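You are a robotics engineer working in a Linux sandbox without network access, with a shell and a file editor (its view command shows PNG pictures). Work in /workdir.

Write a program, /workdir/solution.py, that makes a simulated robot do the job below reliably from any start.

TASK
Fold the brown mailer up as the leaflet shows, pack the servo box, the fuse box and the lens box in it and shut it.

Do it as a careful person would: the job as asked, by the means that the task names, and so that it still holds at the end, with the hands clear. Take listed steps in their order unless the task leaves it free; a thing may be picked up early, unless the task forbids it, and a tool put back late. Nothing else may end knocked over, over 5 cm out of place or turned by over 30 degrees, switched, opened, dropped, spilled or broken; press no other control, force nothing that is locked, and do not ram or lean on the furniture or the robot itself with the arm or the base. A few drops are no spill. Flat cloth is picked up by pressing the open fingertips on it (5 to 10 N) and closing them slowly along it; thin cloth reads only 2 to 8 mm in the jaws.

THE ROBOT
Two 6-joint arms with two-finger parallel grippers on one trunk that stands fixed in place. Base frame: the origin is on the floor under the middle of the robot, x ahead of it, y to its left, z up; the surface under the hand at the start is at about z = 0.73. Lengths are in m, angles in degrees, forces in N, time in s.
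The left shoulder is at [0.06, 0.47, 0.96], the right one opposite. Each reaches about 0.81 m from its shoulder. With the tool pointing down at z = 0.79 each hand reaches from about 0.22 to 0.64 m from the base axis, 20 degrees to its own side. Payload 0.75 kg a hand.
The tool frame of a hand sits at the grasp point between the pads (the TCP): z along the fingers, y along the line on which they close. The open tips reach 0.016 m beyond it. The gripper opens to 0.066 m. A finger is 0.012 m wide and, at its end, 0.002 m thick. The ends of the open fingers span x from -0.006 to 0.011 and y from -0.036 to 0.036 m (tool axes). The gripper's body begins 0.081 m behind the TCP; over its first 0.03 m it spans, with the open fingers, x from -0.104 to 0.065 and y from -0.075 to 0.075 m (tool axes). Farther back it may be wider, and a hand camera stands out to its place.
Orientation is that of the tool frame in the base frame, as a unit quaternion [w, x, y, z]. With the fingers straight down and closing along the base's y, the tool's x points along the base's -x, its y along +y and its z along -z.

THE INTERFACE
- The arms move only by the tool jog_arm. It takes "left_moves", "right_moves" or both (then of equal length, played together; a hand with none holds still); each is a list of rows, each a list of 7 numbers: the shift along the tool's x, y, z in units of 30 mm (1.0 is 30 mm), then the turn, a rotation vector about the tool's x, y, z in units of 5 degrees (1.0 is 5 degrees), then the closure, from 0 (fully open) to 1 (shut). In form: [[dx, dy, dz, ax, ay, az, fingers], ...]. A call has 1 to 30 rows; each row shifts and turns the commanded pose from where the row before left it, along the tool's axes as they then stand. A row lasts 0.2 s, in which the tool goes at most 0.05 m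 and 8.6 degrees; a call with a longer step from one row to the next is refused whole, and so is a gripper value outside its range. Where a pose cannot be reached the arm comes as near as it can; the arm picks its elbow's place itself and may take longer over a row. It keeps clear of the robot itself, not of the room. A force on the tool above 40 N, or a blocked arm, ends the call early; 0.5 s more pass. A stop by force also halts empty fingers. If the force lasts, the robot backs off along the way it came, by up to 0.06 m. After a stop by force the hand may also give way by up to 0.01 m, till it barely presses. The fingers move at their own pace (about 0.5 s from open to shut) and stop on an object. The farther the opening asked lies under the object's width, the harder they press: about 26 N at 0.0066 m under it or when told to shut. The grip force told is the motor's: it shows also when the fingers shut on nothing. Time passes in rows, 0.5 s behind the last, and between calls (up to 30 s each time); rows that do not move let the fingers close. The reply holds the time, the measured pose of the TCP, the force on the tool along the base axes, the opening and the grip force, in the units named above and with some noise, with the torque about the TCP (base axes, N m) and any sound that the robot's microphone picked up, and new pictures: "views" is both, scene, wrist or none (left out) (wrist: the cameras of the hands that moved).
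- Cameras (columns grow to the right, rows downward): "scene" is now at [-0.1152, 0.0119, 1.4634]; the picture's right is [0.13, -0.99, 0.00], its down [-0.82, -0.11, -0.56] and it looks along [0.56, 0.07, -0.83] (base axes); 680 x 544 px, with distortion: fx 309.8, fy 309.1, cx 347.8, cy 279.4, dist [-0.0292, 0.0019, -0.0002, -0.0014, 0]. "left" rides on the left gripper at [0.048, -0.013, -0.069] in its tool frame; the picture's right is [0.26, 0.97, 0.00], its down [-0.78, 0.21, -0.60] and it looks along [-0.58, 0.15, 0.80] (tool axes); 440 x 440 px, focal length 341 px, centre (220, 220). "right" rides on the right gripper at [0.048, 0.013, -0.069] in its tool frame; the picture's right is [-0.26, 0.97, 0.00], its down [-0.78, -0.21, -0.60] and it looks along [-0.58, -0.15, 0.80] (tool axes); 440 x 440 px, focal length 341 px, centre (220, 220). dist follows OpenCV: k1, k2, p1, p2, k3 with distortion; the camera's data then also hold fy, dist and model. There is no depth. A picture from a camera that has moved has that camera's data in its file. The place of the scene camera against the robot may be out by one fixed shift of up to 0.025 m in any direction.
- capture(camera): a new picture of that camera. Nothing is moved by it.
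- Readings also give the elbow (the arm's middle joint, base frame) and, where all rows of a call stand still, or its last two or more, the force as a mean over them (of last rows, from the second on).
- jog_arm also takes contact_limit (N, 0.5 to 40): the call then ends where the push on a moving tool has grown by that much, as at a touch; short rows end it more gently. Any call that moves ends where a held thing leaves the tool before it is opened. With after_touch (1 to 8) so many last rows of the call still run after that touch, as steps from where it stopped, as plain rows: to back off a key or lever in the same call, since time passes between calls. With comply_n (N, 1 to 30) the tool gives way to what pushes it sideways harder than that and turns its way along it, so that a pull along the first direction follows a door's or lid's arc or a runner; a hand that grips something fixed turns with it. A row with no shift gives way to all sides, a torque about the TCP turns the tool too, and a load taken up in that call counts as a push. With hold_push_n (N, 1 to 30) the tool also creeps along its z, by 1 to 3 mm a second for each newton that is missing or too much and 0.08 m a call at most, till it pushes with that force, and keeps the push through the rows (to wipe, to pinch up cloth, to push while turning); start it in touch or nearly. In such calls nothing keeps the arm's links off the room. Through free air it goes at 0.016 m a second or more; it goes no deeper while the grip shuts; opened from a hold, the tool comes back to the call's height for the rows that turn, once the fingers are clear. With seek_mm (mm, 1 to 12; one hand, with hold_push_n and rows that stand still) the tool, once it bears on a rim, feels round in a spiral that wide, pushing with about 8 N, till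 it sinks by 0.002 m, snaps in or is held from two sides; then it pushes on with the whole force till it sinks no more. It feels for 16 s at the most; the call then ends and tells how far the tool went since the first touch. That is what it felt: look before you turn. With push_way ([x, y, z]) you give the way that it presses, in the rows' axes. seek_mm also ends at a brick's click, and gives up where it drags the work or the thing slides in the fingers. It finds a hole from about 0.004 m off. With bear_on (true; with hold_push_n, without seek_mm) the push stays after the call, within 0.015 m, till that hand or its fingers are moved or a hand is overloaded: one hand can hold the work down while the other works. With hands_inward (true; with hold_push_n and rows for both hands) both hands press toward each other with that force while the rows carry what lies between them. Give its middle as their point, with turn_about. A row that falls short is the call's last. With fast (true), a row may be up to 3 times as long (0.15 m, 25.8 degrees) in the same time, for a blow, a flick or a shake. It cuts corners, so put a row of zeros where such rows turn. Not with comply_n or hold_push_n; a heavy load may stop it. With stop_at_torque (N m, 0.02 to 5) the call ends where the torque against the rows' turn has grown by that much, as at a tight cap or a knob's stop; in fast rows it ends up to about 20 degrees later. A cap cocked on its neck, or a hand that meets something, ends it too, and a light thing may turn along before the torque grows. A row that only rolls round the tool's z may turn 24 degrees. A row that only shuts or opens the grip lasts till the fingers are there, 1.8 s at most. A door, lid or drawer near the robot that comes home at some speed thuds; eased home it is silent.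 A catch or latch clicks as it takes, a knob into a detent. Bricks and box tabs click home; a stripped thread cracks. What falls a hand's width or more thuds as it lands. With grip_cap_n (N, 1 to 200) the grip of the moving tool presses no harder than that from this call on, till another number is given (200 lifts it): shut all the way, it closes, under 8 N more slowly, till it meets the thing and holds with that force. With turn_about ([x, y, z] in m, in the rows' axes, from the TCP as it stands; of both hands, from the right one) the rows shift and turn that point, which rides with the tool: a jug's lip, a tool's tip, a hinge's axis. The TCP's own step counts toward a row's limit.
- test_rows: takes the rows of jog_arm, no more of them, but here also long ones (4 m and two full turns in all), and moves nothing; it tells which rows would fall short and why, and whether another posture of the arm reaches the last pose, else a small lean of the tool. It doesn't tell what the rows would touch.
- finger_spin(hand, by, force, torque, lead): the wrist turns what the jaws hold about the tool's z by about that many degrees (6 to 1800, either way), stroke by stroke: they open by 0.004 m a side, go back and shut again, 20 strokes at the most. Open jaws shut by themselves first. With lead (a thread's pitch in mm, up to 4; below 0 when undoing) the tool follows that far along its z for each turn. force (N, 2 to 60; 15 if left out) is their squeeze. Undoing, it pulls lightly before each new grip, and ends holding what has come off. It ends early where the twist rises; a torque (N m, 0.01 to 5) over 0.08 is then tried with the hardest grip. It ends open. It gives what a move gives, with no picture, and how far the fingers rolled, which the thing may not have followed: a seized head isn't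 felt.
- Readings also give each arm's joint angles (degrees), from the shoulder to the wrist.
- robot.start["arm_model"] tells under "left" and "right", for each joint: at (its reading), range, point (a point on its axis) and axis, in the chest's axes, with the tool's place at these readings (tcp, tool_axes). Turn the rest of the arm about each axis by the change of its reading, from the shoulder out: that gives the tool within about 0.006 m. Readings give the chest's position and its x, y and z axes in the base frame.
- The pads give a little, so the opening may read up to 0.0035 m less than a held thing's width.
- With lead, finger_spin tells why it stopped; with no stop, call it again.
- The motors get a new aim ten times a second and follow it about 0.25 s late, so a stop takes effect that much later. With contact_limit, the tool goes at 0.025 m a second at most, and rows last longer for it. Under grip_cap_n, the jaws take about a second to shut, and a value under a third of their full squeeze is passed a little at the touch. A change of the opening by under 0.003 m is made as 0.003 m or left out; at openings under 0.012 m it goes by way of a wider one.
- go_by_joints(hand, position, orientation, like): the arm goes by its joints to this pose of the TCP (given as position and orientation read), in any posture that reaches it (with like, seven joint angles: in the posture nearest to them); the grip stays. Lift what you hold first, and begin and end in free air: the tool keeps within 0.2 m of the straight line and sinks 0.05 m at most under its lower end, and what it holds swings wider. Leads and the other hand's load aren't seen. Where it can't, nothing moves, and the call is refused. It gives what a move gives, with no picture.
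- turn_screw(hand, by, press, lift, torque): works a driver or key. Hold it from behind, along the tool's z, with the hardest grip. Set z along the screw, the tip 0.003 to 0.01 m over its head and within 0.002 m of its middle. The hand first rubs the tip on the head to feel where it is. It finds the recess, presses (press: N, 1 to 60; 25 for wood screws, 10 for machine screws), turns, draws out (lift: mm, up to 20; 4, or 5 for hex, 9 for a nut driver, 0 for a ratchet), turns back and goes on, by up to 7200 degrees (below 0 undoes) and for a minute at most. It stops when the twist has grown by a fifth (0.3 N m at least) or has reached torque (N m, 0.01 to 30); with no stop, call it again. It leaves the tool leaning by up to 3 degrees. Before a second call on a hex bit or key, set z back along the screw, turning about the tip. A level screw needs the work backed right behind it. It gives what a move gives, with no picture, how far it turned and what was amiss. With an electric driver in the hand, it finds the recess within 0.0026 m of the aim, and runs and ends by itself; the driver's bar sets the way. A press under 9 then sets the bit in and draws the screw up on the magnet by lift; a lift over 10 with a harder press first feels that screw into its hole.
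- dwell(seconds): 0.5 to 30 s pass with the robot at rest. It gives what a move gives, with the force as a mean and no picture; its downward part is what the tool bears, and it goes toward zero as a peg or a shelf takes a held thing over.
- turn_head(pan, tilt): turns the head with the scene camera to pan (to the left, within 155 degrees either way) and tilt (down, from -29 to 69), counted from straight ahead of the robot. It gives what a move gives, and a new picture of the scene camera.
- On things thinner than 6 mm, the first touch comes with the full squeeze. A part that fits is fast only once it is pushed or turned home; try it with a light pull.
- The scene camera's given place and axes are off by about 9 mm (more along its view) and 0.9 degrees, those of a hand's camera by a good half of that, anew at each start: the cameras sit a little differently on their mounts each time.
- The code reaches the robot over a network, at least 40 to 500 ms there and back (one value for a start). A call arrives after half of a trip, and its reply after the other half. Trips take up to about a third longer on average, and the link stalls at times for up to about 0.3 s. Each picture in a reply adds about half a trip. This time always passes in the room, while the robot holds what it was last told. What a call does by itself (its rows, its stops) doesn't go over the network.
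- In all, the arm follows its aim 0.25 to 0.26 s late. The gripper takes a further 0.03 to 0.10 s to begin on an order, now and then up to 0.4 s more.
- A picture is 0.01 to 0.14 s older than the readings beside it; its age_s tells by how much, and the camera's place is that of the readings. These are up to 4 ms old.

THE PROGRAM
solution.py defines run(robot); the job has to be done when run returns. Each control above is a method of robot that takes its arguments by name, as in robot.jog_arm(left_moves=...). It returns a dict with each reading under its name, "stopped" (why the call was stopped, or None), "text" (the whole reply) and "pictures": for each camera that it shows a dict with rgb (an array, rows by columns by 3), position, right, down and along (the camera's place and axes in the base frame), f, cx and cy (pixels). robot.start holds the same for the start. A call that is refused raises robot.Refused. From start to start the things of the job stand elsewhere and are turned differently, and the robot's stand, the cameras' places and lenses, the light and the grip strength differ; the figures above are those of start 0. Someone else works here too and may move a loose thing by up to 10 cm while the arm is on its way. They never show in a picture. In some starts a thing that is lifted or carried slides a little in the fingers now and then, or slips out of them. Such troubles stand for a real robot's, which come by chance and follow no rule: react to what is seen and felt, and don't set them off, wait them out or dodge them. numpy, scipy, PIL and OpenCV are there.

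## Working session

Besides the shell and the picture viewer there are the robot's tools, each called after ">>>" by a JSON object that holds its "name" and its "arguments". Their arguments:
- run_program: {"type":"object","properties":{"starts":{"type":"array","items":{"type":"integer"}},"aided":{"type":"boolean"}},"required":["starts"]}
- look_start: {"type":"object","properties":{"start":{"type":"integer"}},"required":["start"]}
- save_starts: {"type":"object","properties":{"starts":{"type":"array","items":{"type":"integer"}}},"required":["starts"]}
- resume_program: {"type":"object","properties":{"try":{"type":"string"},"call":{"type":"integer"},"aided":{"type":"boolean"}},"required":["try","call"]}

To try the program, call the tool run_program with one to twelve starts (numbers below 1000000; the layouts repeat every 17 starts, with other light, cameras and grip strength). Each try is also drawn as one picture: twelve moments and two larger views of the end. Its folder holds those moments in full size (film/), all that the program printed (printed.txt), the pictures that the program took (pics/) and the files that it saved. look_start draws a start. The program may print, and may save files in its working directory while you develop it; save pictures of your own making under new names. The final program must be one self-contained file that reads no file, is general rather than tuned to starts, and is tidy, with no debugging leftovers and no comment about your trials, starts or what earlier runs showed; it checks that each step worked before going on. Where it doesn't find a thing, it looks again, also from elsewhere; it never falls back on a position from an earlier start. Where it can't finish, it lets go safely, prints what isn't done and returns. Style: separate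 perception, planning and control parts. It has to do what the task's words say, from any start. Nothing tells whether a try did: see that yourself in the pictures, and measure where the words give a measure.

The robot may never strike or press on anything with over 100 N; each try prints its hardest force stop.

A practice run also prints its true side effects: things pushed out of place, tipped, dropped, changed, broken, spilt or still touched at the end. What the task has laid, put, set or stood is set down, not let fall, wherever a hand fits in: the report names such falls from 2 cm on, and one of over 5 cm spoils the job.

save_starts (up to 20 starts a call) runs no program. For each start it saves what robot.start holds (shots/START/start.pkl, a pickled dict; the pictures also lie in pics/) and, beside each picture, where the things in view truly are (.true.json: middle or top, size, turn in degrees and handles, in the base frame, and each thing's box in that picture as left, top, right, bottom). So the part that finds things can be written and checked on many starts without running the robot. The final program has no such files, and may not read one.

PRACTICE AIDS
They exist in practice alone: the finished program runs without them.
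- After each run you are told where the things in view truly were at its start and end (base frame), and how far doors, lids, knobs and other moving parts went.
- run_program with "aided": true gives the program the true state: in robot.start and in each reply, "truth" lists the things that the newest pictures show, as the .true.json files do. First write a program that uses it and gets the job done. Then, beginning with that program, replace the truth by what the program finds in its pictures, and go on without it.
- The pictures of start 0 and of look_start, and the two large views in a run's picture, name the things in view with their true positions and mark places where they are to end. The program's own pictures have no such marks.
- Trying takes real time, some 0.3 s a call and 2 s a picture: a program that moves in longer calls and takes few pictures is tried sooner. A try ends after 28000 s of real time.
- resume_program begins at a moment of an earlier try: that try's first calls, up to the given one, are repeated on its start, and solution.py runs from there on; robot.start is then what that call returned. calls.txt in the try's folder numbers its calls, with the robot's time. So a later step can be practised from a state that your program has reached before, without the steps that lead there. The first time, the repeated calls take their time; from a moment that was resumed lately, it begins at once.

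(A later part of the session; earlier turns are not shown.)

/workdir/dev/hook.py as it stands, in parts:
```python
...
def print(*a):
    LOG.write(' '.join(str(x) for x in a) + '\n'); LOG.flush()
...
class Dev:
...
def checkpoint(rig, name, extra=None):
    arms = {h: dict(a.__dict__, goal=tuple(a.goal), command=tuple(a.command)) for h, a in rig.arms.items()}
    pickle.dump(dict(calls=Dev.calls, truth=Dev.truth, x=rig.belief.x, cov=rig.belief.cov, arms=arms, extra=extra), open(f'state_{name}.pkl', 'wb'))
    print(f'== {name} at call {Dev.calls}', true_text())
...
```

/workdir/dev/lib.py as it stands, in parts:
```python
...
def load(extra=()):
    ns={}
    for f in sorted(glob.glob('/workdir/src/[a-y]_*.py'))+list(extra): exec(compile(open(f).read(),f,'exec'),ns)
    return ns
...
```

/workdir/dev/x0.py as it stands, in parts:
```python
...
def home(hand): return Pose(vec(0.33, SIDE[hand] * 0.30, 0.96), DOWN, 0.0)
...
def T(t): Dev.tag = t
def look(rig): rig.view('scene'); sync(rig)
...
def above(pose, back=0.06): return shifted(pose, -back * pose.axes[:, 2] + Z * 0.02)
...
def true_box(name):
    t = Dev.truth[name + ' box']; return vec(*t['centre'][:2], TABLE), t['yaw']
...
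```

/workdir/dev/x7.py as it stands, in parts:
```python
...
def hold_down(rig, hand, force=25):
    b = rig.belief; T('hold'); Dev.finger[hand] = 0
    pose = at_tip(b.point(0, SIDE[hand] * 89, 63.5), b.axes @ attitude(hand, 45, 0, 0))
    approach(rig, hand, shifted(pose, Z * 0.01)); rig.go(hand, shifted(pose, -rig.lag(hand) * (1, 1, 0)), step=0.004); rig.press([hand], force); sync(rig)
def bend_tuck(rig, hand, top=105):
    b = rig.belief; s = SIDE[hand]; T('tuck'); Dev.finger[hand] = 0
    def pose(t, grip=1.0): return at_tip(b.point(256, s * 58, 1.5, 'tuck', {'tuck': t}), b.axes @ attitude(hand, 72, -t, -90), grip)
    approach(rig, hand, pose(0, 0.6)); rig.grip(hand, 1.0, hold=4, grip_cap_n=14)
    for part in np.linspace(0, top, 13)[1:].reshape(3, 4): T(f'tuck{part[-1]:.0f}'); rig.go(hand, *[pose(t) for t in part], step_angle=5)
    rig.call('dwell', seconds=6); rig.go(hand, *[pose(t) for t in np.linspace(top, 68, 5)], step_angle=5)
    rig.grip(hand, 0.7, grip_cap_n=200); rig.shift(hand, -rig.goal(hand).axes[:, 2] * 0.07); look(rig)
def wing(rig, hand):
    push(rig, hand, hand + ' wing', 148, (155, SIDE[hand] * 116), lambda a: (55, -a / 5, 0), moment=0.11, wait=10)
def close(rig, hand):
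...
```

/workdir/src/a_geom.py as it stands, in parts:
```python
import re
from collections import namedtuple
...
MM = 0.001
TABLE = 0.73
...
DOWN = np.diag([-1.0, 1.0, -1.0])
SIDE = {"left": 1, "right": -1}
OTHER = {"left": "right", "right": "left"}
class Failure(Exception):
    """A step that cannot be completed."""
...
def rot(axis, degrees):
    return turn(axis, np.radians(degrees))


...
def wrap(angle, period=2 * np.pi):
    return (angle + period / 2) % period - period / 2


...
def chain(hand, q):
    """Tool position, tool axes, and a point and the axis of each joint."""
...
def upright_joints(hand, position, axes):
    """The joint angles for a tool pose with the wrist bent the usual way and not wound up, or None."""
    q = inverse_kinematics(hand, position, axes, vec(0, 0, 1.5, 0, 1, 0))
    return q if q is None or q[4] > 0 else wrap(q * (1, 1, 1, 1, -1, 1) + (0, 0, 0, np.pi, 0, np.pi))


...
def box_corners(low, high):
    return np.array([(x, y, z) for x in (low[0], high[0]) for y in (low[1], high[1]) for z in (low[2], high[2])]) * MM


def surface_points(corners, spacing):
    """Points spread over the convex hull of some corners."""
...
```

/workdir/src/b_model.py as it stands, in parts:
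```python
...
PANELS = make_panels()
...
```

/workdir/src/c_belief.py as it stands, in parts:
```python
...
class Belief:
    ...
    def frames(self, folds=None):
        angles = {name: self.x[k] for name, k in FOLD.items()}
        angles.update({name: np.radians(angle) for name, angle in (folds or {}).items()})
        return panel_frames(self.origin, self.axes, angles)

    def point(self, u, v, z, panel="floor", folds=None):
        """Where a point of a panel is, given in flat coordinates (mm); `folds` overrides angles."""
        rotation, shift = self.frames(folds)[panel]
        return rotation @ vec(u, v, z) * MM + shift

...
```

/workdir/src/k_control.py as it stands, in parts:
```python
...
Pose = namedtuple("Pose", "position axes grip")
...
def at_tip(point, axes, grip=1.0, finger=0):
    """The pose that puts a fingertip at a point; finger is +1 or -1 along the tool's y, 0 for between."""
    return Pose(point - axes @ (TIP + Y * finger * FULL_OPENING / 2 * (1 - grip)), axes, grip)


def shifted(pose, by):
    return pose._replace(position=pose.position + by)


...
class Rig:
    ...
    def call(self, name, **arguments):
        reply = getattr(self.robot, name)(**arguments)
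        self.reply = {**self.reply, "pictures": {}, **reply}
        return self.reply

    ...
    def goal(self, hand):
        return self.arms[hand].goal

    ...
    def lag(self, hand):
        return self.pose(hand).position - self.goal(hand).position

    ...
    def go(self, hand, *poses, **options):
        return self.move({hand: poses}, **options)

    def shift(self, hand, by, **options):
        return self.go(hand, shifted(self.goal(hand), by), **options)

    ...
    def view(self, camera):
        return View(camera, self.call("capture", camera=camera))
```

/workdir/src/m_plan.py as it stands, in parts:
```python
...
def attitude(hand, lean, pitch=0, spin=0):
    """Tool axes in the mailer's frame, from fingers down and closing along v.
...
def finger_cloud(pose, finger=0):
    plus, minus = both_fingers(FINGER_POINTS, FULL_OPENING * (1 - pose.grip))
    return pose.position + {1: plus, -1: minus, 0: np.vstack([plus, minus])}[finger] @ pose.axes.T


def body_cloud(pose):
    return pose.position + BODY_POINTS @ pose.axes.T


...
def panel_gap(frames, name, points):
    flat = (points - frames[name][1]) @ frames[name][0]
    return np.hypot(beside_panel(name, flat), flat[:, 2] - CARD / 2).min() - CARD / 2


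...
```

```bash
cd /workdir; cat dev/hook.py dev/mk.py dev/L dev/lib.py dev/opt.py; cat src/c_belief.py
```

```text
import pickle, base64, zlib, time as _time
np.set_printoptions(precision=1, suppress=True, linewidth=200)
LOG = open('log.txt', 'w')
_print = print
def print(*a):
    LOG.write(' '.join(str(x) for x in a) + '\n'); LOG.flush()
def fmt(v, n=0): return ','.join(f'{x:.{n}f}' for x in v)
TRUE_NAME = {'front': 'front wall', 'back': 'back wall', 'lid': 'lid', 'tuck': 'tuck flap'}
for _s in SIDE:
    TRUE_NAME.update({_s + ' front ear': _s + ' front ear', _s + ' back ear': _s + ' back ear', _s + ' wing': _s + ' lid wing',
                      _s + ' outer': _s + ' outer wall', _s + ' top': _s + ' wall top', _s + ' inner': _s + ' inner wall'})
def short(n): return ''.join(w[0] for w in n.split())
class Dev:
    calls = 0; truth = {}; seen = set(); derived = set(); log = []; verbose = True; finger = {}; tag = ''
def absorb(r):
    Dev.seen = set(); Dev.derived = set()
    for t in r.get('truth', []):
        n = t['name'].replace('brown mailer ', ''); Dev.truth[n] = t; Dev.seen.add(n)
    m = Dev.truth.get('brown mailer')
    for w, sign in (('front', -1), ('back', 1)):
        ears = [Dev.truth[f'{s} {w} ear'] for s in SIDE if f'{s} {w} ear' in Dev.seen]
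        if m and ears and w + ' wall' not in Dev.seen and Dev.truth.get(w + ' wall', {}).get('now', 0) > 30:
            a = np.mean([vec(*e['axis']) * np.sign(e['axis'][2]) for e in ears], 0); u = rot(Z, m['yaw'] + 90) @ X
            Dev.truth[w + ' wall'] = dict(Dev.truth[w + ' wall'], now=round(float(np.degrees(np.arctan2(a[2], sign * a @ u))), 1)); Dev.derived.add(w + ' wall')
def true_folds(seen=False): return {n: Dev.truth[t]['now'] for n, t in TRUE_NAME.items() if t in Dev.truth and (not seen or t in Dev.seen | Dev.derived)}
def true_text():
    m = Dev.truth.get('brown mailer')
    if not m: return ''
    return f"M{fmt(1000*vec(*m['centre']))},{m['yaw']+90:.0f},t{m['tilt']:.0f} " + ' '.join(f"{short(n)}={a:.0f}" for n, a in true_folds(True).items() if abs(a) > 0.9)
_call = Rig.call
def call(self, name, **kw):
    r = _call(self, name, **kw); Dev.calls += 1; absorb(r)
    hands = [h for h in SIDE if h + '_moves' in kw]
    Dev.log.append(dict(n=Dev.calls, name=name, reply={k: v for k, v in r.items() if k not in ('truth',)}, truth=dict(Dev.truth), seen=set(Dev.seen), x=self.belief.x.copy(), cov=self.belief.cov.copy() if name == 'capture' else None,
                        arms={h: (self.arms[h].joints.copy(), self.arms[h].slack.copy(), self.arms[h].push.copy()) for h in hands}, tag=Dev.tag))
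    extra = [l[:110] for l in r['text'].split('\n') if not l.startswith(('time', 'left_', 'right_', 'chest', 'head pan', 'left joints allow', 'right joints allow')) and 'stops so far' not in l]
    if name == 'capture': extra = [kw['camera']]
    out = f"#{Dev.calls} {Dev.tag}"
    for h in hands:
        out += f" {h[0]}:{fmt(1000*self.belief.axes.T@(self.tip(h,Dev.finger.get(h,0))-self.belief.origin))} e{fmt(1000*self.lag(h))} F{fmt(r[h+'_contact_force'])} w{1000*self.opening(h):.1f}/{r[h+'_finger_force']:.0f}"
    if Dev.verbose or (extra and name != 'capture'): print(out, true_text(), *extra)
    return r
Rig.call = call
def cheat(rig, pose=True):
    b = rig.belief
    for n, a in true_folds().items(): b.reset(FOLD[n], np.radians(a), 1e-4)
    if pose:
        m = Dev.truth['brown mailer']; src = [vec(0, 0)]; dst = [vec(*m['centre'][:2])]
        fr = panel_frames(np.zeros(3), np.eye(3), {n: b.x[k] for n, k in FOLD.items()})
        piv = {'front': (-56.5, 0), 'back': (56.5, 0), 'left outer': (0, 93), 'right outer': (0, -93)}
        for n, p in piv.items():
            if TRUE_NAME[n] in Dev.seen: src.append(vec(*p) * MM); dst.append(vec(*Dev.truth[TRUE_NAME[n]]['pivot'][:2]))
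        src, dst = np.array(src), np.array(dst); a, c = src - src.mean(0), dst - dst.mean(0); y0 = np.radians(m['yaw'] + 90)
        yaw = np.arctan2((a[:, 0] * c[:, 1] - a[:, 1] * c[:, 0]).sum() + 0.004 * np.sin(y0), (a * c).sum() + 0.004 * np.cos(y0))
        return vec(*(dst.mean(0) - turn(Z, yaw)[:2, :2] @ src.mean(0)), yaw)
def sync(rig):
    rig.belief.reset(POSE, cheat(rig), (0.5 * MM, 0.5 * MM, 0.005))
def checkpoint(rig, name, extra=None):
    arms = {h: dict(a.__dict__, goal=tuple(a.goal), command=tuple(a.command)) for h, a in rig.arms.items()}
    pickle.dump(dict(calls=Dev.calls, truth=Dev.truth, x=rig.belief.x, cov=rig.belief.cov, arms=arms, extra=extra), open(f'state_{name}.pkl', 'wb'))
    print(f'== {name} at call {Dev.calls}', true_text())
def begin(robot):
    rig = Rig(robot); extra = None
    if STATE:
        s = pickle.loads(zlib.decompress(base64.b64decode(STATE)))
        Dev.calls, Dev.truth, rig.belief.x, rig.belief.cov, extra = s['calls'], s['truth'], s['x'], s['cov'], s['extra']
        for h, a in s['arms'].items(): rig.arms[h].__dict__.update(a, goal=Pose(*a['goal']), command=Pose(*a['command']))
    absorb(robot.start)
    return rig, extra
def run(robot):
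    rig, extra = begin(robot)
    try: main(rig, extra)
    except Exception:
        import traceback; print(traceback.format_exc()); _print('FAILED')
    pickle.dump(Dev.log, open('log.pkl', 'wb'))
_move = Rig.move
def move(self, paths, *a, **kw):
    if self.belief.spread(POSE)[0] < 0.02:
        fr = self.belief.frames(); up = [n for n in PANELS if fr[n][0][2, 2] < 0.95]; low = {}
        fine = subdivide({h: [self.goal(h)] + list(p) for h, p in paths.items()}, 0.02, 10)
        for h, path in fine.items():
            o = OTHER[h]; tree = cKDTree(body_cloud(fine[o][-1] if o in fine else self.goal(o)))
            for p in path:
                B = body_cloud(p); g = {short(n): panel_gap(fr, n, B) for n in up}
                g['table'] = B[:, 2].min() - TABLE; g['hand'] = tree.query(B[::3], distance_upper_bound=0.03)[0].min()
                g['plate'] = np.hypot(np.maximum(B[:, 0] - 0.18, 0), np.maximum(B[:, 2] - 0.83, 0)).min()
                for k, v in g.items(): low[h[0] + ':' + k] = min(low.get(h[0] + ':' + k, 1), v)
        bad = [f'{k}={1000*v:.0f}' for k, v in low.items() if v < 0.006]
        if bad: print('   near', *bad)
    return _move(self, paths, *a, **kw)
Rig.move = move
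#!/usr/bin/env python3
"""mk.py experiment.py [run stage]: src + hook + experiment -> solution.py"""
import sys,glob,zlib,base64,pickle,py_compile
src=''.join(open(f).read() for f in sorted(glob.glob('/workdir/src/[a-y]_*.py')))
state=''
if len(sys.argv)>2:
    d=sorted(glob.glob('/workdir/runs/'+sys.argv[2]+'*'))[0]; raw=open(f'{d}/state_{sys.argv[3]}.pkl','rb').read(); state=base64.b64encode(zlib.compress(raw)).decode()
    print('resume',d.split('/')[-1],'call',pickle.loads(raw)['calls'])
open('/workdir/solution.py','w').write(src+f'\nSTATE="{state}"\n'+open('/workdir/dev/hook.py').read()+''.join(open('/workdir/dev/'+f).read() for f in sys.argv[1].split(',')))
py_compile.compile('/workdir/solution.py',doraise=True)
#!/bin/bash
# L [from [to]]: log of the newest run
d=$(ls -dt /workdir/runs/* | head -1); echo $d
awk -v a=${1:-0} -v b=${2:-99999} '/^#/{n=substr($1,2)+0} n>=a && n<=b' $d/log.txt | sed -E "s/ M([0-9]+,-?[0-9]+),73[12],/ M\1,/; s/,t0//" | sed -E "s/ (lfe|l|rw)=-?[015]\b//g" | cut -c1-${3:-220}
import glob,pickle,sys,time,json
def load(extra=()):
    ns={}
    for f in sorted(glob.glob('/workdir/src/[a-y]_*.py'))+list(extra): exec(compile(open(f).read(),f,'exec'),ns)
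    return ns
globals().update({k:v for k,v in load().items() if not k.startswith('__')})
np.set_printoptions(precision=3,suppress=True,linewidth=200)
def solve(hand,pose,near=None):
    s=SIDE[hand]
    if near is None:
        near=np.radians([-s*55,0,90,0,60,0]); q=inverse_kinematics(hand,pose.position,pose.axes,near)
        if q is None: return None
        if q[4]<0: q=q+[0,0,0,np.pi,0,np.pi]; q[4]*=-1
        q[3]=wrap(q[3]); q[5]=wrap(q[5]); return q
    return inverse_kinematics(hand,pose.position,pose.axes,near)
def mk(x=0.385,y=0.0,yaw=0,**f):
    b=Belief(); b.x[:3]=x,y,np.radians(yaw)
    for n,a in f.items():
        for m in HINGES:
            if ''.join(w[0] for w in m.split())==n: b.x[FOLD[m]]=np.radians(a)
    return b
def gaps(b,pose,folds=None,touch=(),other=None,tipfree=0.0):
    fr=b.frames(folds); F=finger_cloud(pose); B=body_cloud(pose); tipp=pose.position+pose.axes@TIP
    Fs=F[(tipp-F)@pose.axes[:,2]>=tipfree-1e-9][::3]; out={}
    for n in PANELS:
        out[n]=panel_gap(fr,n,B if n in touch else np.vstack([B,Fs]))
    out['table']=B[:,2].min()-TABLE
    out['plate']=np.hypot(np.maximum(B[:,0]-0.18,0),np.maximum(B[:,2]-0.83,0)).min()
    if other is not None: out['hand']=cKDTree(np.vstack([body_cloud(other),finger_cloud(other)[::8]])).query(np.vstack([B,F[::8]]),distance_upper_bound=0.06)[0].min()
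    return out
def worst(g,n=3): return ' '.join(f'{k}={1000*v:.0f}' for k,v in sorted(g.items(),key=lambda kv:kv[1])[:n])
import sys; sys.path.insert(0,'/workdir/dev')
from lib import *
def qmargin(hand,pose,ys):
    m=1.0
    for y in ys:
        p=pose._replace(position=pose.position+Y*y); q=solve(hand,p)
        if q is None: return -0.05-0.2*(np.linalg.norm(p.position-0.2*p.axes[:,2]-SHOULDER[hand])-0.6)
        q=np.degrees(q); m=min(m,(q[2]-32)/1000,(q[4]-14)/1000,(160-abs(q[3]))/1000,(168-abs(q[5]))/1000,(120-q[4])/1000,(150-q[2])/1000)
    return m
def search(f,lo,hi,n=250,seed=0,top=3):
    rng=np.random.default_rng(seed); lo,hi=np.array(lo,float),np.array(hi,float)
    P=[lo+(hi-lo)*rng.random(len(lo)) for _ in range(n)]; P=sorted([(f(p),tuple(p)) for p in P],reverse=True)[:top]; out=[]
    for s,p in P:
        p=np.array(p)
        for k in range(160):
            c=np.clip(p+(hi-lo)*rng.normal(size=len(lo))*0.12*0.985**k,lo,hi); t=f(c)
            if t>s: s,p=t,c
        out.append((s,p))
    return out
def anchor(b,states,ys,lo,hi,hand='left',**kw):
    """states: list of (folds, other pose)"""
    pre=[(b.frames(f),None if o is None else cKDTree(np.vstack([body_cloud(o),finger_cloud(o)[::6]]))) for f,o in states]
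    names=[[n for n in PANELS if abs(fr[n][0][2,2]-1)>1e-3] for fr,_ in pre]
    def ev(p,detail=False):
        pose=at_tip(b.point(p[0],p[1],3),attitude(hand,*p[2:])); g={'q':qmargin(hand,pose,ys)}
        if g['q']<0 and not detail: return g['q']-0.01
        B=body_cloud(pose); A=np.vstack([B,finger_cloud(pose)[::5]])
        g['table']=B[:,2].min()-TABLE-0.003; g['plate']=np.hypot(np.maximum(B[:,0]-0.18,0),np.maximum(B[:,2]-0.83,0)).min()
        for (fr,tree),ns in zip(pre,names):
            for n in ns: g[n]=min(g.get(n,1),panel_gap(fr,n,A))
            if tree is not None: g['hand']=min(g.get('hand',1),tree.query(A[::2],distance_upper_bound=0.05)[0].min()-0.005)
        if detail: return worst(g,4)
        v=np.array(list(g.values())); return -np.log(np.exp(-np.minimum(v,0.05)/0.003).sum())*0.003
    for s,p in search(ev,lo,hi,**kw): print('  ',np.round(p),ev(p,True))
def check(b,hand,states,ys,touch):
    for f,p in states:
        q=solve(hand,p); print('  ',{k:round(v) for k,v in f.items()},worst(gaps(b,p,f,touch)),'q',round(1000*qmargin(hand,p,ys)),None if q is None else np.degrees(q[2:]).round())
def swung(pose, pivot, axis, angle):
    R = rot(axis, angle); return Pose(pivot + R @ (pose.position - pivot), R @ pose.axes, pose.grip)
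def hinge_axes(out, flip, roll, tilt):
    y = out * flip
    return rot(np.cross(out, Z), roll) @ rot(y, tilt) @ np.array([np.cross(y, -Z), y, -Z]).T
def show(b,hand,states,touch=(),other=None,ys=(-0.05,0.03),tipfree=0.0):
    for f,p in states:
        qs=[solve(hand,shifted(p,Y*y)) for y in ys]
        print('  ',' '.join(f"{''.join(w[0] for w in k.split())}={v:.0f}" for k,v in f.items()),'|',worst(gaps(b,p,f,touch,other,tipfree)),'|',*[None if q is None else np.degrees(q[2:]).round().astype(int) for q in qs])

# ----------------------------------------------------------------------------
# Perception
# ----------------------------------------------------------------------------

class View:
    """A picture with the readings that belong to it."""

    def __init__(self, name, reply):
        picture = reply["pictures"][name]
        self.name, self.rgb = name, np.ascontiguousarray(picture["rgb"])
        self.focal = vec(picture["f"], picture.get("fy", picture["f"]))
        self.centre = vec(picture["cx"], picture["cy"])
        self.dist = picture.get("dist", np.zeros(5))
        self.position = vec(*picture["position"])
        self.axes = Rotation.from_matrix(np.array([picture[k] for k in ("right", "down", "along")]).T).as_matrix()
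        self.joints = {hand: read_joints(reply, hand) for hand in SIDE}
        self.opening = {hand: reply[hand + "_gripper_width"] for hand in SIDE}
        if name in SIDE:
            position, axes = read_pose(reply, name)
            self.position, self.axes = axes.T @ (self.position - position), axes.T @ self.axes
        self.smooth = cv2.GaussianBlur(self.rgb.astype(np.float32), (0, 0), 0.8)


class Camera:
    """A view's camera at an estimated pose."""

    def __init__(self, view, position, axes):
        self.view, self.position, self.axes = view, position, axes

    def depth(self, points):
        return (points - self.position) @ self.axes[:, 2]

    def project(self, points):
        local = (points - self.position) @ self.axes
        p = local[..., :2] / np.maximum(local[..., 2:], 0.005)
        k1, k2, p1, p2 = self.view.dist[:4]
        if k1:
            p = np.clip(p, -2, 2)
            x, y, r2 = p[..., 0], p[..., 1], (p * p).sum(-1)
            p = p * (1 + k1 * r2 + k2 * r2 * r2)[..., None] + np.stack(
                [2 * p1 * x * y + p2 * (r2 + 2 * x * x), p1 * (r2 + 2 * y * y) + 2 * p2 * x * y], -1)
        return p * self.view.focal + self.view.centre

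    def gradient(self, points, normals):
        """How many pixels along `normals` the points' pictures move for each metre that they move."""
        here = self.project(points)
        return np.stack([((self.project(points + 1e-5 * d) - here) * normals).sum(-1) / 1e-5 for d in (X, Y, Z)], -1)


POSE = slice(0, 3)
FOLD = {name: 3 + k for k, name in enumerate(HINGES)}
ZEROS = {"left": slice(19, 25), "right": slice(25, 31)}
MOUNT = {"left": slice(31, 37), "right": slice(37, 43), "scene": slice(43, 49)}
JITTER = slice(49, 55)


class Belief:
    """Gaussian estimate of the mailer's pose and folds, the joints' zero errors and the cameras' mounts.

    The last six entries hold the pose error of the one picture that is being fitted.
    """

    def __init__(self):
        self.x = np.zeros(JITTER.stop)
        spread = np.full(JITTER.stop, 1e-4)
        spread[POSE] = 0.3, 0.3, 1.0
        for hand in SIDE:
            spread[ZEROS[hand]] = np.radians([1.2, 0.7, 0.7, 3.5, 2.0, 3.0])
            spread[MOUNT[hand]] = [4 * MM] * 3 + [0.007] * 3
        spread[MOUNT["scene"]] = [15 * MM] * 3 + [0.012] * 3
        self.cov = np.diag(spread ** 2)

    def copy(self):
        other = Belief()
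        other.x, other.cov = self.x.copy(), self.cov.copy()
        return other

    def reset(self, index, value, spread):
        self.x[index] = value
        self.cov[index, :] = 0
        self.cov[:, index] = 0
        self.loosen(index, spread)

    def loosen(self, index, spread):
        extra = np.zeros(len(self.x))
        extra[index] = np.square(spread)
        self.cov += np.diag(extra)

    def spread(self, index):
        return np.sqrt(np.diag(self.cov)[index])

    @property
    def origin(self):
        return vec(self.x[0], self.x[1], TABLE)

    @property
    def axes(self):
        return turn(Z, self.x[2])

    def fold(self, name):
        return np.degrees(self.x[FOLD[name]])

    def frames(self, folds=None):
        angles = {name: self.x[k] for name, k in FOLD.items()}
        angles.update({name: np.radians(angle) for name, angle in (folds or {}).items()})
        return panel_frames(self.origin, self.axes, angles)

    def point(self, u, v, z, panel="floor", folds=None):
        """Where a point of a panel is, given in flat coordinates (mm); `folds` overrides angles."""
        rotation, shift = self.frames(folds)[panel]
        return rotation @ vec(u, v, z) * MM + shift

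    def arm(self, hand, joints):
        return chain(hand, joints + self.x[ZEROS[hand]])

    def camera(self, view):
        mount, jitter = self.x[MOUNT[view.name]], self.x[JITTER]
        position, axes = view.position + mount[:3], from_rotvec(mount[3:]) @ view.axes
        if view.name in SIDE:
            tool, tool_axes = self.arm(view.name, view.joints[view.name])[:2]
            position, axes = tool + tool_axes @ position, tool_axes @ axes
        return Camera(view, position + jitter[:3], from_rotvec(jitter[3:]) @ axes)

    def jacobian(self, view, panels, points, gradients):
        """Change of measurements with the state, given their gradients in the places of panel points."""
        rows = np.zeros((len(points), len(self.x)))

        def swing(pivot, axis):
            return (np.cross(axis, points - pivot) * gradients).sum(1)

        rows[:, :2], rows[:, 2] = gradients[:, :2], swing(self.origin, Z)
        frames = self.frames()
        for name, column in FOLD.items():
            moved = np.isin(panels, [p for p in PANELS if name in lineage(p)])
            rotation, shift = frames[name]
            rows[:, column] = moved * swing(rotation @ PANELS[name].hinge + shift, rotation @ PANELS[name].axis)
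        eye, carrier = self.camera(view).position, np.eye(3)
        if view.name in SIDE:
            _, carrier, pivots, directions = self.arm(view.name, view.joints[view.name])
            rows[:, ZEROS[view.name]] = -np.stack([swing(*joint) for joint in zip(pivots, directions)], 1)
        for columns, axes in ((MOUNT[view.name], carrier), (JITTER, np.eye(3))):
            rows[:, columns] = -np.hstack([gradients @ axes, np.cross(points - eye, gradients) @ axes])
        return rows


def robot_mask(belief, view):
    """The pixels that the hands and forearms may cover."""
    camera, mask = belief.camera(view), np.zeros(view.rgb.shape[:2], np.uint8)
    for hand in SIDE:
        tool, axes, pivots, _ = belief.arm(hand, view.joints[hand])
        parts = both_fingers(FINGER, view.opening[hand])
        solids = [tool + part @ axes.T for part in (parts if hand == view.name else parts + HAND_BODY)]
        if hand != view.name:
            solids.append(np.vstack([pivots[k] + box_corners([-30] * 3, [30] * 3) for k in (2, 3)]))
        for solid in solids:
            between = np.vstack([(solid[:, None] * t + solid * (1 - t)).reshape(-1, 3) for t in (0.2, 0.5, 1)])
            between = between[camera.depth(between) > 0.015]
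            if len(between):
                cv2.fillConvexPoly(mask, cv2.convexHull(camera.project(between).astype(np.int32)), 1)
    dark = view.smooth.max(2) < 75
    near = cv2.dilate(mask, np.ones((41, 41), np.uint8)) > 0
    solid_dark = cv2.morphologyEx((dark & near).astype(np.uint8), cv2.MORPH_OPEN, np.ones((7, 7), np.uint8))
    return cv2.dilate(mask | solid_dark, np.ones((9, 9), np.uint8))


def card_mask(view):
    """The pixels that have the colour of brown card."""
    red, green, blue = np.moveaxis(np.log(view.smooth + 4), 2, 0)
    warmth = red - blue
    return (warmth > 0.24) & (warmth < 0.85) & (red - green > 0.12 * warmth) & (red - green < 0.62 * warmth)


class TableMap:
    """A grid over the table, seen from above; rows run along x and columns along y."""

    def __init__(self, cell):
        self.cell, self.corner = cell, vec(0.05, -0.5)
        rows, columns = np.mgrid[0:int(0.75 / cell), 0:int(1.15 / cell)]
        self.places = self.corner + cell * np.stack([rows, columns], -1)

    def sample(self, camera, image, height):
        points = np.dstack([self.places, np.full(self.places.shape[:2], TABLE + height)])
        pixels = np.where(camera.depth(points)[..., None] > 0.03, camera.project(points), -9)
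        return cv2.remap(image.astype(np.float32), pixels.astype(np.float32), None, cv2.INTER_LINEAR)


def match_blank(belief, view, yaws):
    """Where the flat blank seems to lie in a view: x, y, yaw and the share of it that is matched."""
    grid, half = TableMap(4 * MM), 78
    evidence = np.where(robot_mask(belief, view) | (view.smooth.max(2) < 60), 0, np.where(card_mask(view), 1, -1))
    evidence = np.pad(grid.sample(belief.camera(view), evidence, CARD), half)
    best = (-np.inf,)
    for yaw in yaws:
        shape = np.zeros((2 * half + 1,) * 2, np.uint8)
        for panel in PANELS.values():
            cells = (panel.outline @ turn(Z, yaw).T)[:, 1::-1] / grid.cell + half
            cv2.fillPoly(shape, [np.round(16 * cells).astype(np.int32)], 1, shift=4)
        template = 2 * shape.astype(np.float32) - cv2.dilate(shape, np.ones((13, 13), np.uint8))
        scores = cv2.matchTemplate(evidence, template, cv2.TM_CCORR) / np.abs(template).sum()
        cell = np.unravel_index(np.argmax(scores), scores.shape)
        best = max(best, (scores[cell], *grid.places[cell], yaw))
    return vec(*best[1:]), best[0]


RIM_PANELS, RIM_POINTS, RIM_NORMALS, RIM_OPEN = rim_samples()


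def find_steps(image, mask, pixels, normals, reach):
    """Offsets along the normals at which the image falls most steeply, and which of them are clear."""
    offsets = np.arange(-np.ceil(reach.max()) - 3, np.ceil(reach.max()) + 3.1, 0.5)
    line = pixels[:, None] + offsets[:, None] * normals[:, None]
    where = [line[..., 1], line[..., 0]]
    values = np.where(map_coordinates(mask, where, order=0, cval=1), np.nan, map_coordinates(image, where, order=1))
    fall, offsets = np.nan_to_num(values[:, :-6] - values[:, 6:]), offsets[3:-3]
    score = fall * np.exp(-0.5 * (offsets / reach[:, None]) ** 2) * (np.abs(offsets) < reach[:, None] + 1)
    peak = np.clip(score.argmax(1), 1, len(offsets) - 2)
    before, at, after = (fall[np.arange(len(pixels)), peak + k] for k in (-1, 0, 1))
    fine = np.clip(0.5 * (before - after) / np.minimum(before - 2 * at + after, -1e-6), -1, 1)
    return offsets[peak] + 0.5 * fine, (at > 14) & (before > 0) & (after > 0)


def fit_blank(belief, view, seen_at=None):
    """The belief after fitting the flat blank's outline in a view, and the number of edge points that agree.

    `seen_at` is the pose that the blank seems to have in this view; the fit begins there.
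    """
    prior = belief.copy()
    prior.reset(JITTER, 0, [0.5 * MM] * 3 + [0.002] * 3)
    fit, information = prior.copy(), np.linalg.inv(prior.cov)
    mask, image = robot_mask(prior, view), view.smooth[..., 0] - view.smooth[..., 2]
    panels, flat, outward = RIM_PANELS[RIM_OPEN], RIM_POINTS[RIM_OPEN] + Z * CARD / 2, RIM_NORMALS[RIM_OPEN]
    agreeing = 0
    for reach in (14, 14, 10, 7, 5, 3, 3):
        camera, points = fit.camera(view), fit.origin + flat @ fit.axes.T
        guess, axes = points, fit.axes
        if seen_at is not None:
            axes = turn(Z, seen_at[2])
            guess, seen_at = vec(*seen_at[:2], TABLE) + flat @ axes.T, None
        pixels = camera.project(guess)
        tangents = camera.project(guess + 1e-4 * np.cross(Z, outward) @ axes.T) - pixels
        normals = tangents[:, ::-1] * (-1, 1) / (np.linalg.norm(tangents, axis=1, keepdims=True) + 1e-12)
        normals *= np.sign(((camera.project(guess + 1e-4 * outward @ axes.T) - pixels) * normals).sum(1))[:, None]
        offsets, good = find_steps(image, mask, pixels, normals, np.full(len(pixels), reach))
        good &= camera.depth(guess) > 0.03
        if good.sum() < 25:
            return belief, 0
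        edges, normals = (pixels + offsets[:, None] * normals)[good], normals[good]
        noise, errors = max(0.5, reach / 5), offsets[good]
        for _ in range(3):
            weights = 0.25 / (noise ** 2 + errors ** 2)
            camera, points = fit.camera(view), fit.origin + flat[good] @ fit.axes.T
            errors = ((edges - camera.project(points)) * normals).sum(1)
            rows = fit.jacobian(view, panels[good], points, camera.gradient(points, normals))
            fit.cov = np.linalg.inv(information + rows.T @ (weights[:, None] * rows))
            step = fit.cov @ (rows.T @ (weights * errors) - information @ (fit.x - prior.x))
            fit.x += step
            errors = errors - rows @ step
        agreeing = int((np.abs(errors) < 1.2).sum())
    fit.reset(JITTER, 0, 1e-4)
    return fit, agreeing
```

```bash
cd /workdir; cat >> src/m_plan.py <<'EOF'


JOINT_RANGE = np.radians([(-180, 180), (-100, 110), (26, 155), (-165, 165), (8, 122), (-170, 170)])
CLEARANCE = 14 * MM


def reachable_joints(hand, pose):
    q = upright_joints(hand, pose.position, pose.axes)
    return q if q is not None and np.all((q > JOINT_RANGE[:, 0]) & (q < JOINT_RANGE[:, 1])) else None


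def arm_cloud(hand, joints, grip):
    """Points on the fingers, the hand and the forearm."""
    position, axes, pivots, directions = chain(hand, joints)
    pose = Pose(position, axes, grip)
    ring = 35 * MM * np.array([directions[2], -directions[2], *(s * np.cross(*directions[2:4]) for s in (1, -1))])
    forearm = (np.linspace(pivots[2], pivots[3], 16)[:, None] + ring).reshape(-1, 3)
    return np.vstack([finger_cloud(pose)[::4], body_cloud(pose), forearm])


class Obstacles:
    """What a travelling hand keeps clear of: the mailer, the table with its things, and the robot."""

    def __init__(self, frames, others, load=None):
        self.frames, self.others = frames, cKDTree(others)
        self.load = np.zeros((0, 3)) if load is None else load

    def gap(self, hand, joints, grip):
        position, axes = chain(hand, joints)[:2]
        points = np.vstack([arm_cloud(hand, joints, grip), position + self.load @ axes.T])
        plate = np.hypot(np.maximum(points[:, 0] - 0.18, 0), np.maximum(points[:, 2] - 0.83, 0))
        return min(points[:, 2].min() - TABLE, plate.min(),
                   self.others.query(points[::2], distance_upper_bound=0.04)[0].min() - 5 * MM,
                   *(panel_gap(self.frames, name, points) for name in PANELS))


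def joint_line(start, end, step=np.radians(6)):
    return np.linspace(start, end, 2 + int(np.abs(end - start).max() / step))[1:]


def plan_route(obstacles, hand, start, goal, places):
    """Poses that lead from one pose to another through free air, by way of some of the given places."""
    ends = [upright_joints(hand, pose.position, pose.axes) for pose in (start, goal)]
    if ends[0] is None or ends[1] is None:
        raise Failure(f"the {hand} arm cannot reach {np.round(goal.position, 3)}")
    stops = [shifted(pose, Z * lift) for pose in (start, goal) for lift in (0.05, 0.12)]
    stops += [Pose(place, axes, goal.grip) for place in places for axes in (start.axes, goal.axes, DOWN)]
    nodes = ends + [q for q in (reachable_joints(hand, stop) for stop in stops) if q is not None]
    grip = min(start.grip, goal.grip)
    gaps = [min(obstacles.gap(hand, q, grip), 1.5 * CLEARANCE) for q in nodes]
    places = [chain(hand, q)[0] for q in nodes]

    def cost(a, b):
        return 0.05 + np.linalg.norm(places[a] - places[b]) + 0.08 * np.abs(nodes[a] - nodes[b]).max()

    def free(a, b):
        line = joint_line(nodes[a], nodes[b], np.radians(2))
        needed = np.minimum(CLEARANCE, np.minimum(gaps[a] - MM + 0.5 * MM * np.arange(len(line)),
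                                                  gaps[b] - MM + 0.5 * MM * np.arange(len(line))[::-1]))
        return all(obstacles.gap(hand, q, grip) >= need for q, need in zip(line[:-1], needed))

    queue, done = [(0.0, 0.0, [0])], {k for k in range(2, len(nodes)) if gaps[k] < CLEARANCE}
    while queue:
        _, spent, route = heapq.heappop(queue)
        last = route[-1]
        if last in done or (len(route) > 1 and not free(route[-2], last)):
            continue
        if last == 1:
            return [Pose(*chain(hand, q)[:2], goal.grip)
                    for a, b in zip(route, route[1:]) for q in joint_line(nodes[a], nodes[b])]
        done.add(last)
        for k in set(range(len(nodes))) - done:
            heapq.heappush(queue, (spent + cost(last, k) + cost(k, 1), spent + cost(last, k), route + [k]))
    raise Failure(f"no free way for the {hand} hand")
EOF
sed -i 's/^import re$/import heapq\nimport re/' src/a_geom.py
cat > dev/x8.py <<'EOF'
def travel(rig, hand, goal, load=None, **kw):
    b = rig.belief; o = OTHER[hand]; s = SIDE[hand]; other = rig.goal(o)
    others = [arm_cloud(o, upright_joints(o, other.position, other.axes), other.grip)]
    places = [b.point(u, s * v, z) for u, v, z in ((-10, 230, 190), (-60, 230, 120), (-50, 130, 130), (-40, 40, 130), (-60, 330, 200), (100, 260, 200), (130, 260, 90))]
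    t = _time.process_time()
    route = plan_route(Obstacles(b.frames(), np.vstack(others), load), hand, rig.goal(hand), goal, places)
    print(f'   route {len(route)} poses, {_time.process_time() - t:.1f} s')
    rig.go(hand, *route, **kw)
def approach(rig, hand, pose, back=0.06, direct=False):
    pose = shifted(pose, Z * max(0, TABLE + 0.004 - finger_cloud(pose)[:, 2].min()))
    if direct: rig.go(hand, above(pose, back))
    else: travel(rig, hand, above(pose, back))
    rig.go(hand, pose)
def retire(rig, hand, back=0.06, far=True):
    rig.arms[hand].push = np.zeros(3); pose = rig.goal(hand)
    rig.go(hand, shifted(pose, Z * 0.008), above(pose, back))
    if far: travel(rig, hand, home(hand)._replace(grip=pose.grip))
def pick(rig, hand, name, across, tilt, spin_near):
    c, yaw = true_box(name); s = SIDE[hand]; T('pick'); Dev.finger[hand] = 0
    yaw = yaw + (90 if across == 'long' else 0)
    yaw = -s * spin_near + wrap(yaw + s * spin_near, 180)
    axes = rot(Z, yaw) @ DOWN @ rot(Y, tilt)
    pose = at_tip(c + Z * 0.007, axes, 0.0)
    travel(rig, hand, shifted(pose, Z * 0.04)); rig.go(hand, shifted(pose, Z * 0.02), hold=1); rig.go(hand, shifted(pose, -rig.lag(hand) * (1, 1, 0)), step=0.01)
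    rig.grip(hand, 1.0, hold=3, grip_cap_n=15); rig.shift(hand, Z * 0.03, step=0.015)
    return (c + box_corners((-29, -18, 0), (29, 18, 18)) @ rot(Z, true_box(name)[1]).T - pose.position) @ pose.axes
def pack(rig, hand, name, across, u, v, pitch, width):
    b = rig.belief; load = surface_points(pick(rig, hand, name, across, -pitch, 150), 6 * MM); T('carry')
    pose = at_tip(b.point(u, v, 10), b.axes @ attitude(hand, 0, pitch, 180), 1.0); over = shifted(pose, -pose.axes[:, 2] * 0.085)
    travel(rig, hand, over, load, hold=2)
    fix = -rig.lag(hand) * (1, 1, 0); T('lower'); rig.go(hand, shifted(pose, fix + Z * 0.006), step=0.015); rig.go(hand, shifted(pose, fix), step=0.003, hold=1)
    rig.grip(hand, 1 - (width + 5) / 66, grip_cap_n=200); rig.go(hand, over._replace(grip=rig.goal(hand).grip), step=0.02); rig.view(hand)
    c, yaw = true_box(name); print(name, b.axes.T @ (c - b.origin) * 1000, yaw - np.degrees(b.x[2]))
def main(rig, extra):
    pack(rig, 'right', 'servo', 'short', 6, -32, -24, 36); travel(rig, 'right', home('right'))
    pack(rig, 'left', 'fuse', 'long', 26, 25, -24, 50); pack(rig, 'left', 'lens', 'long', -19, 25, -5, 44); travel(rig, 'left', home('left')); look(rig); checkpoint(rig, 'P')
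    hold_down(rig, 'left'); bend_tuck(rig, 'right'); checkpoint(rig, 'TU'); wing(rig, 'right'); retire(rig, 'left')
    hold_down(rig, 'right'); wing(rig, 'left'); checkpoint(rig, 'W'); close(rig, 'left'); retire(rig, 'right'); rig.call('dwell', seconds=10); look(rig)
EOF
python3 dev/mk.py x0.py,x7.py,x8.py 068 L2; python3 -c "
import pickle
s=pickle.load(open('start0/start.pkl','rb')) if False else None
"; ls shots/4; python3 -c "
import pickle,json
s=pickle.load(open('/workdir/shots/4/start.pkl','rb')); print([ (j.get('range')) for j in s['arm_model']['left']['joints']] if 'joints' in s['arm_model']['left'] else s['arm_model']['left'])"
```

```text
resume 068_start4 call 297
pics
start.pkl
{'at': [31.46, 9.22, 0.0, 94.31, 0.06, 77.75, 31.27], 'range': [[-175.0, 175.0], [-104.0, 70.0], [0.0, 0.0], [2.0, 178.0], [-175.0, 175.0], [-105.0, 126.0], [-175.0, 175.0]], 'point': [[0.06, 0.47, -0.0481], [0.06, 0.47, 0.0], [0.06, 0.47, 0.0], [0.1511, 0.4142, 0.2866], [0.317, 0.3128, 0.2398], [0.3999, 0.262, 0.2164], [0.3979, 0.2632, 0.1117]], 'axis': [[0.0, 0.0, -1.0], [0.5219, 0.853, 0.0], [0.0, 0.0, 0.0], [0.5219, 0.853, 0.0], [-0.8294, 0.5074, 0.2338], [0.5217, 0.8532, -0.001], [0.0194, -0.0107, 0.9998]], 'slides': [False, False, False, False, False, False, False], 'tcp': [0.3961, 0.2642, 0.0167], 'tool_axes': [[-0.9998, 0.0022, 0.0186], [0.0024, 0.9999, 0.0107], [-0.0186, 0.0107, -0.9998]]}
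```

```bash
cd /workdir; sed -i 's/(-180, 180), (-100, 110), (26, 155)/(-170, 170), (-100, 68), (22, 160)/' src/m_plan.py; python3 dev/mk.py x0.py,x7.py,x8.py 068 L2
```

```text
resume 068_start4 call 297
```

>>> {"name": "resume_program", "arguments": {"try": "068_start4", "call": 297, "aided": true}}

```text
start 4: the program ran to its end; ended at 810 s after 79 calls; force stops 0; side effects: mailer right roll is still touched; mailer right dust is still touched; picture: runs/070_start4/film.png
truly, at the start (base frame, m): brown mailer middle [0.306, 0.06, 0.731], turned -89.0 degrees; servo box middle [0.438, -0.231, 0.739], turned -18.0 degrees; brown mailer inside top [0.31, 0.06, 0.733], turned -89.0 degrees; fuse box middle [0.296, 0.344, 0.739], turned -11.0 degrees; lens box middle [0.403, 0.298, 0.739], turned 87.0 degrees; brown mailer right outer wall middle [0.307, -0.063, 0.731], turned to -0.0 degrees (shut 90.0, open 0.0); brown mailer right wall top middle [0.307, -0.096, 0.731], turned to 0.0 degrees (shut 90.0, open 0.0); brown mailer right back ear middle [0.392, -0.054, 0.731], turned to 0.0 degrees (shut 90.0, open 0.0); brown mailer right inner wall middle [0.308, -0.129, 0.731], turned to 0.0 degrees (shut 90.0, open 0.0); brown mailer left back ear middle [0.39, 0.175, 0.731], turned to 0.0 degrees (shut 90.0, open 0.0); brown mailer right front ear middle [0.222, -0.056, 0.731], turned to -0.0 degrees (shut 90.0, open 0.0); brown mailer left inner wall middle [0.304, 0.248, 0.731], turned to 0.0 degrees (shut 90.0, open 0.0); brown mailer left wall top middle [0.305, 0.215, 0.731], turned to 0.0 degrees (shut 90.0, open 0.0); brown mailer right lid wing middle [0.478, -0.043, 0.731], turned to 0.0 degrees (shut 90.0, open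 0.0); brown mailer back wall middle [0.392, 0.06, 0.731], turned to -0.0 degrees (shut 90.0, open 0.0); brown mailer left outer wall middle [0.305, 0.183, 0.731], turned to -0.0 degrees (shut 90.0, open 0.0)
truly, at the end (base frame, m): brown mailer middle [0.405, 0.034, 0.756], turned -75.0 degrees; servo box middle [0.42, -0.001, 0.757], turned 17.0 degrees; brown mailer inside top [0.409, 0.034, 0.757], turned -75.0 degrees; fuse box middle [0.424, 0.062, 0.773], turned -75.0 degrees; lens box middle [0.38, 0.052, 0.773], turned 105.0 degrees; brown mailer right wall top middle [0.432, -0.065, 0.789], turned to 91.6 degrees (shut 90.0, open 0.0); brown mailer right outer wall middle [0.431, -0.061, 0.76], turned to 89.5 degrees (shut 90.0, open 0.0); brown mailer right inner wall middle [0.429, -0.054, 0.762], turned to 87.7 degrees (shut 90.0, open 0.0); brown mailer right front ear middle [0.4, -0.065, 0.759], turned to 89.5 degrees (shut 90.0, open 0.0); brown mailer right lid wing middle [0.481, -0.068, 0.845], turned to 68.2 degrees (shut 90.0, open 0.0); brown mailer front wall middle [0.353, 0.012, 0.784], turned to 90.3 degrees (shut 90.0, open 0.0); brown mailer back wall middle [0.463, 0.041, 0.784], turned to 87.9 degrees (shut 90.0, open 0.0); brown mailer lid middle [0.477, 0.022, 0.865], turned to -5.3 degrees (shut 90.0, open 0.0); brown mailer tuck flap middle [0.468, 0.001, 0.933], turned to 59.7 degrees (shut 90.0, open 0.0); brown mailer left wall top middle [0.386, 0.103, 0.836], turned to 93.9 degrees (shut 90.0, open 0.0); brown mailer left inner wall middle [0.385, 0.107, 0.807], turned to 85.4 degrees (shut 90.0, open 0.0)
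truly, parts that move: brown mailer right outer wall turns from 90 (shut) to 0 (open) degrees: -0 at the start, -0 to 90.4 on the way, 89.5 at the end; brown mailer right wall top turns from 90 (shut) to 0 (open) degrees: 0 at the start, 0 to 91.6 on the way, 91.6 at the end; brown mailer right back ear turns from 90 (shut) to 0 (open) degrees: 0 at the start, 0 to 0 on the way, 0 at the end; brown mailer right inner wall turns from 90 (shut) to 0 (open) degrees: 0 at the start, 0 to 87.8 on the way, 87.7 at the end; brown mailer left back ear turns from 90 (shut) to 0 (open) degrees: 0 at the start, 0 to 0 on the way, 0 at the end; brown mailer right front ear turns from 90 (shut) to 0 (open) degrees: -0 at the start, -0 to 90 on the way, 89.5 at the end; brown mailer left inner wall turns from 90 (shut) to 0 (open) degrees: 0 at the start, 0 to 85.4 on the way, 85.4 at the end; brown mailer left wall top turns from 90 (shut) to 0 (open) degrees: 0 at the start, 0 to 94.9 on the way, 93.9 at the end
FAILED
```

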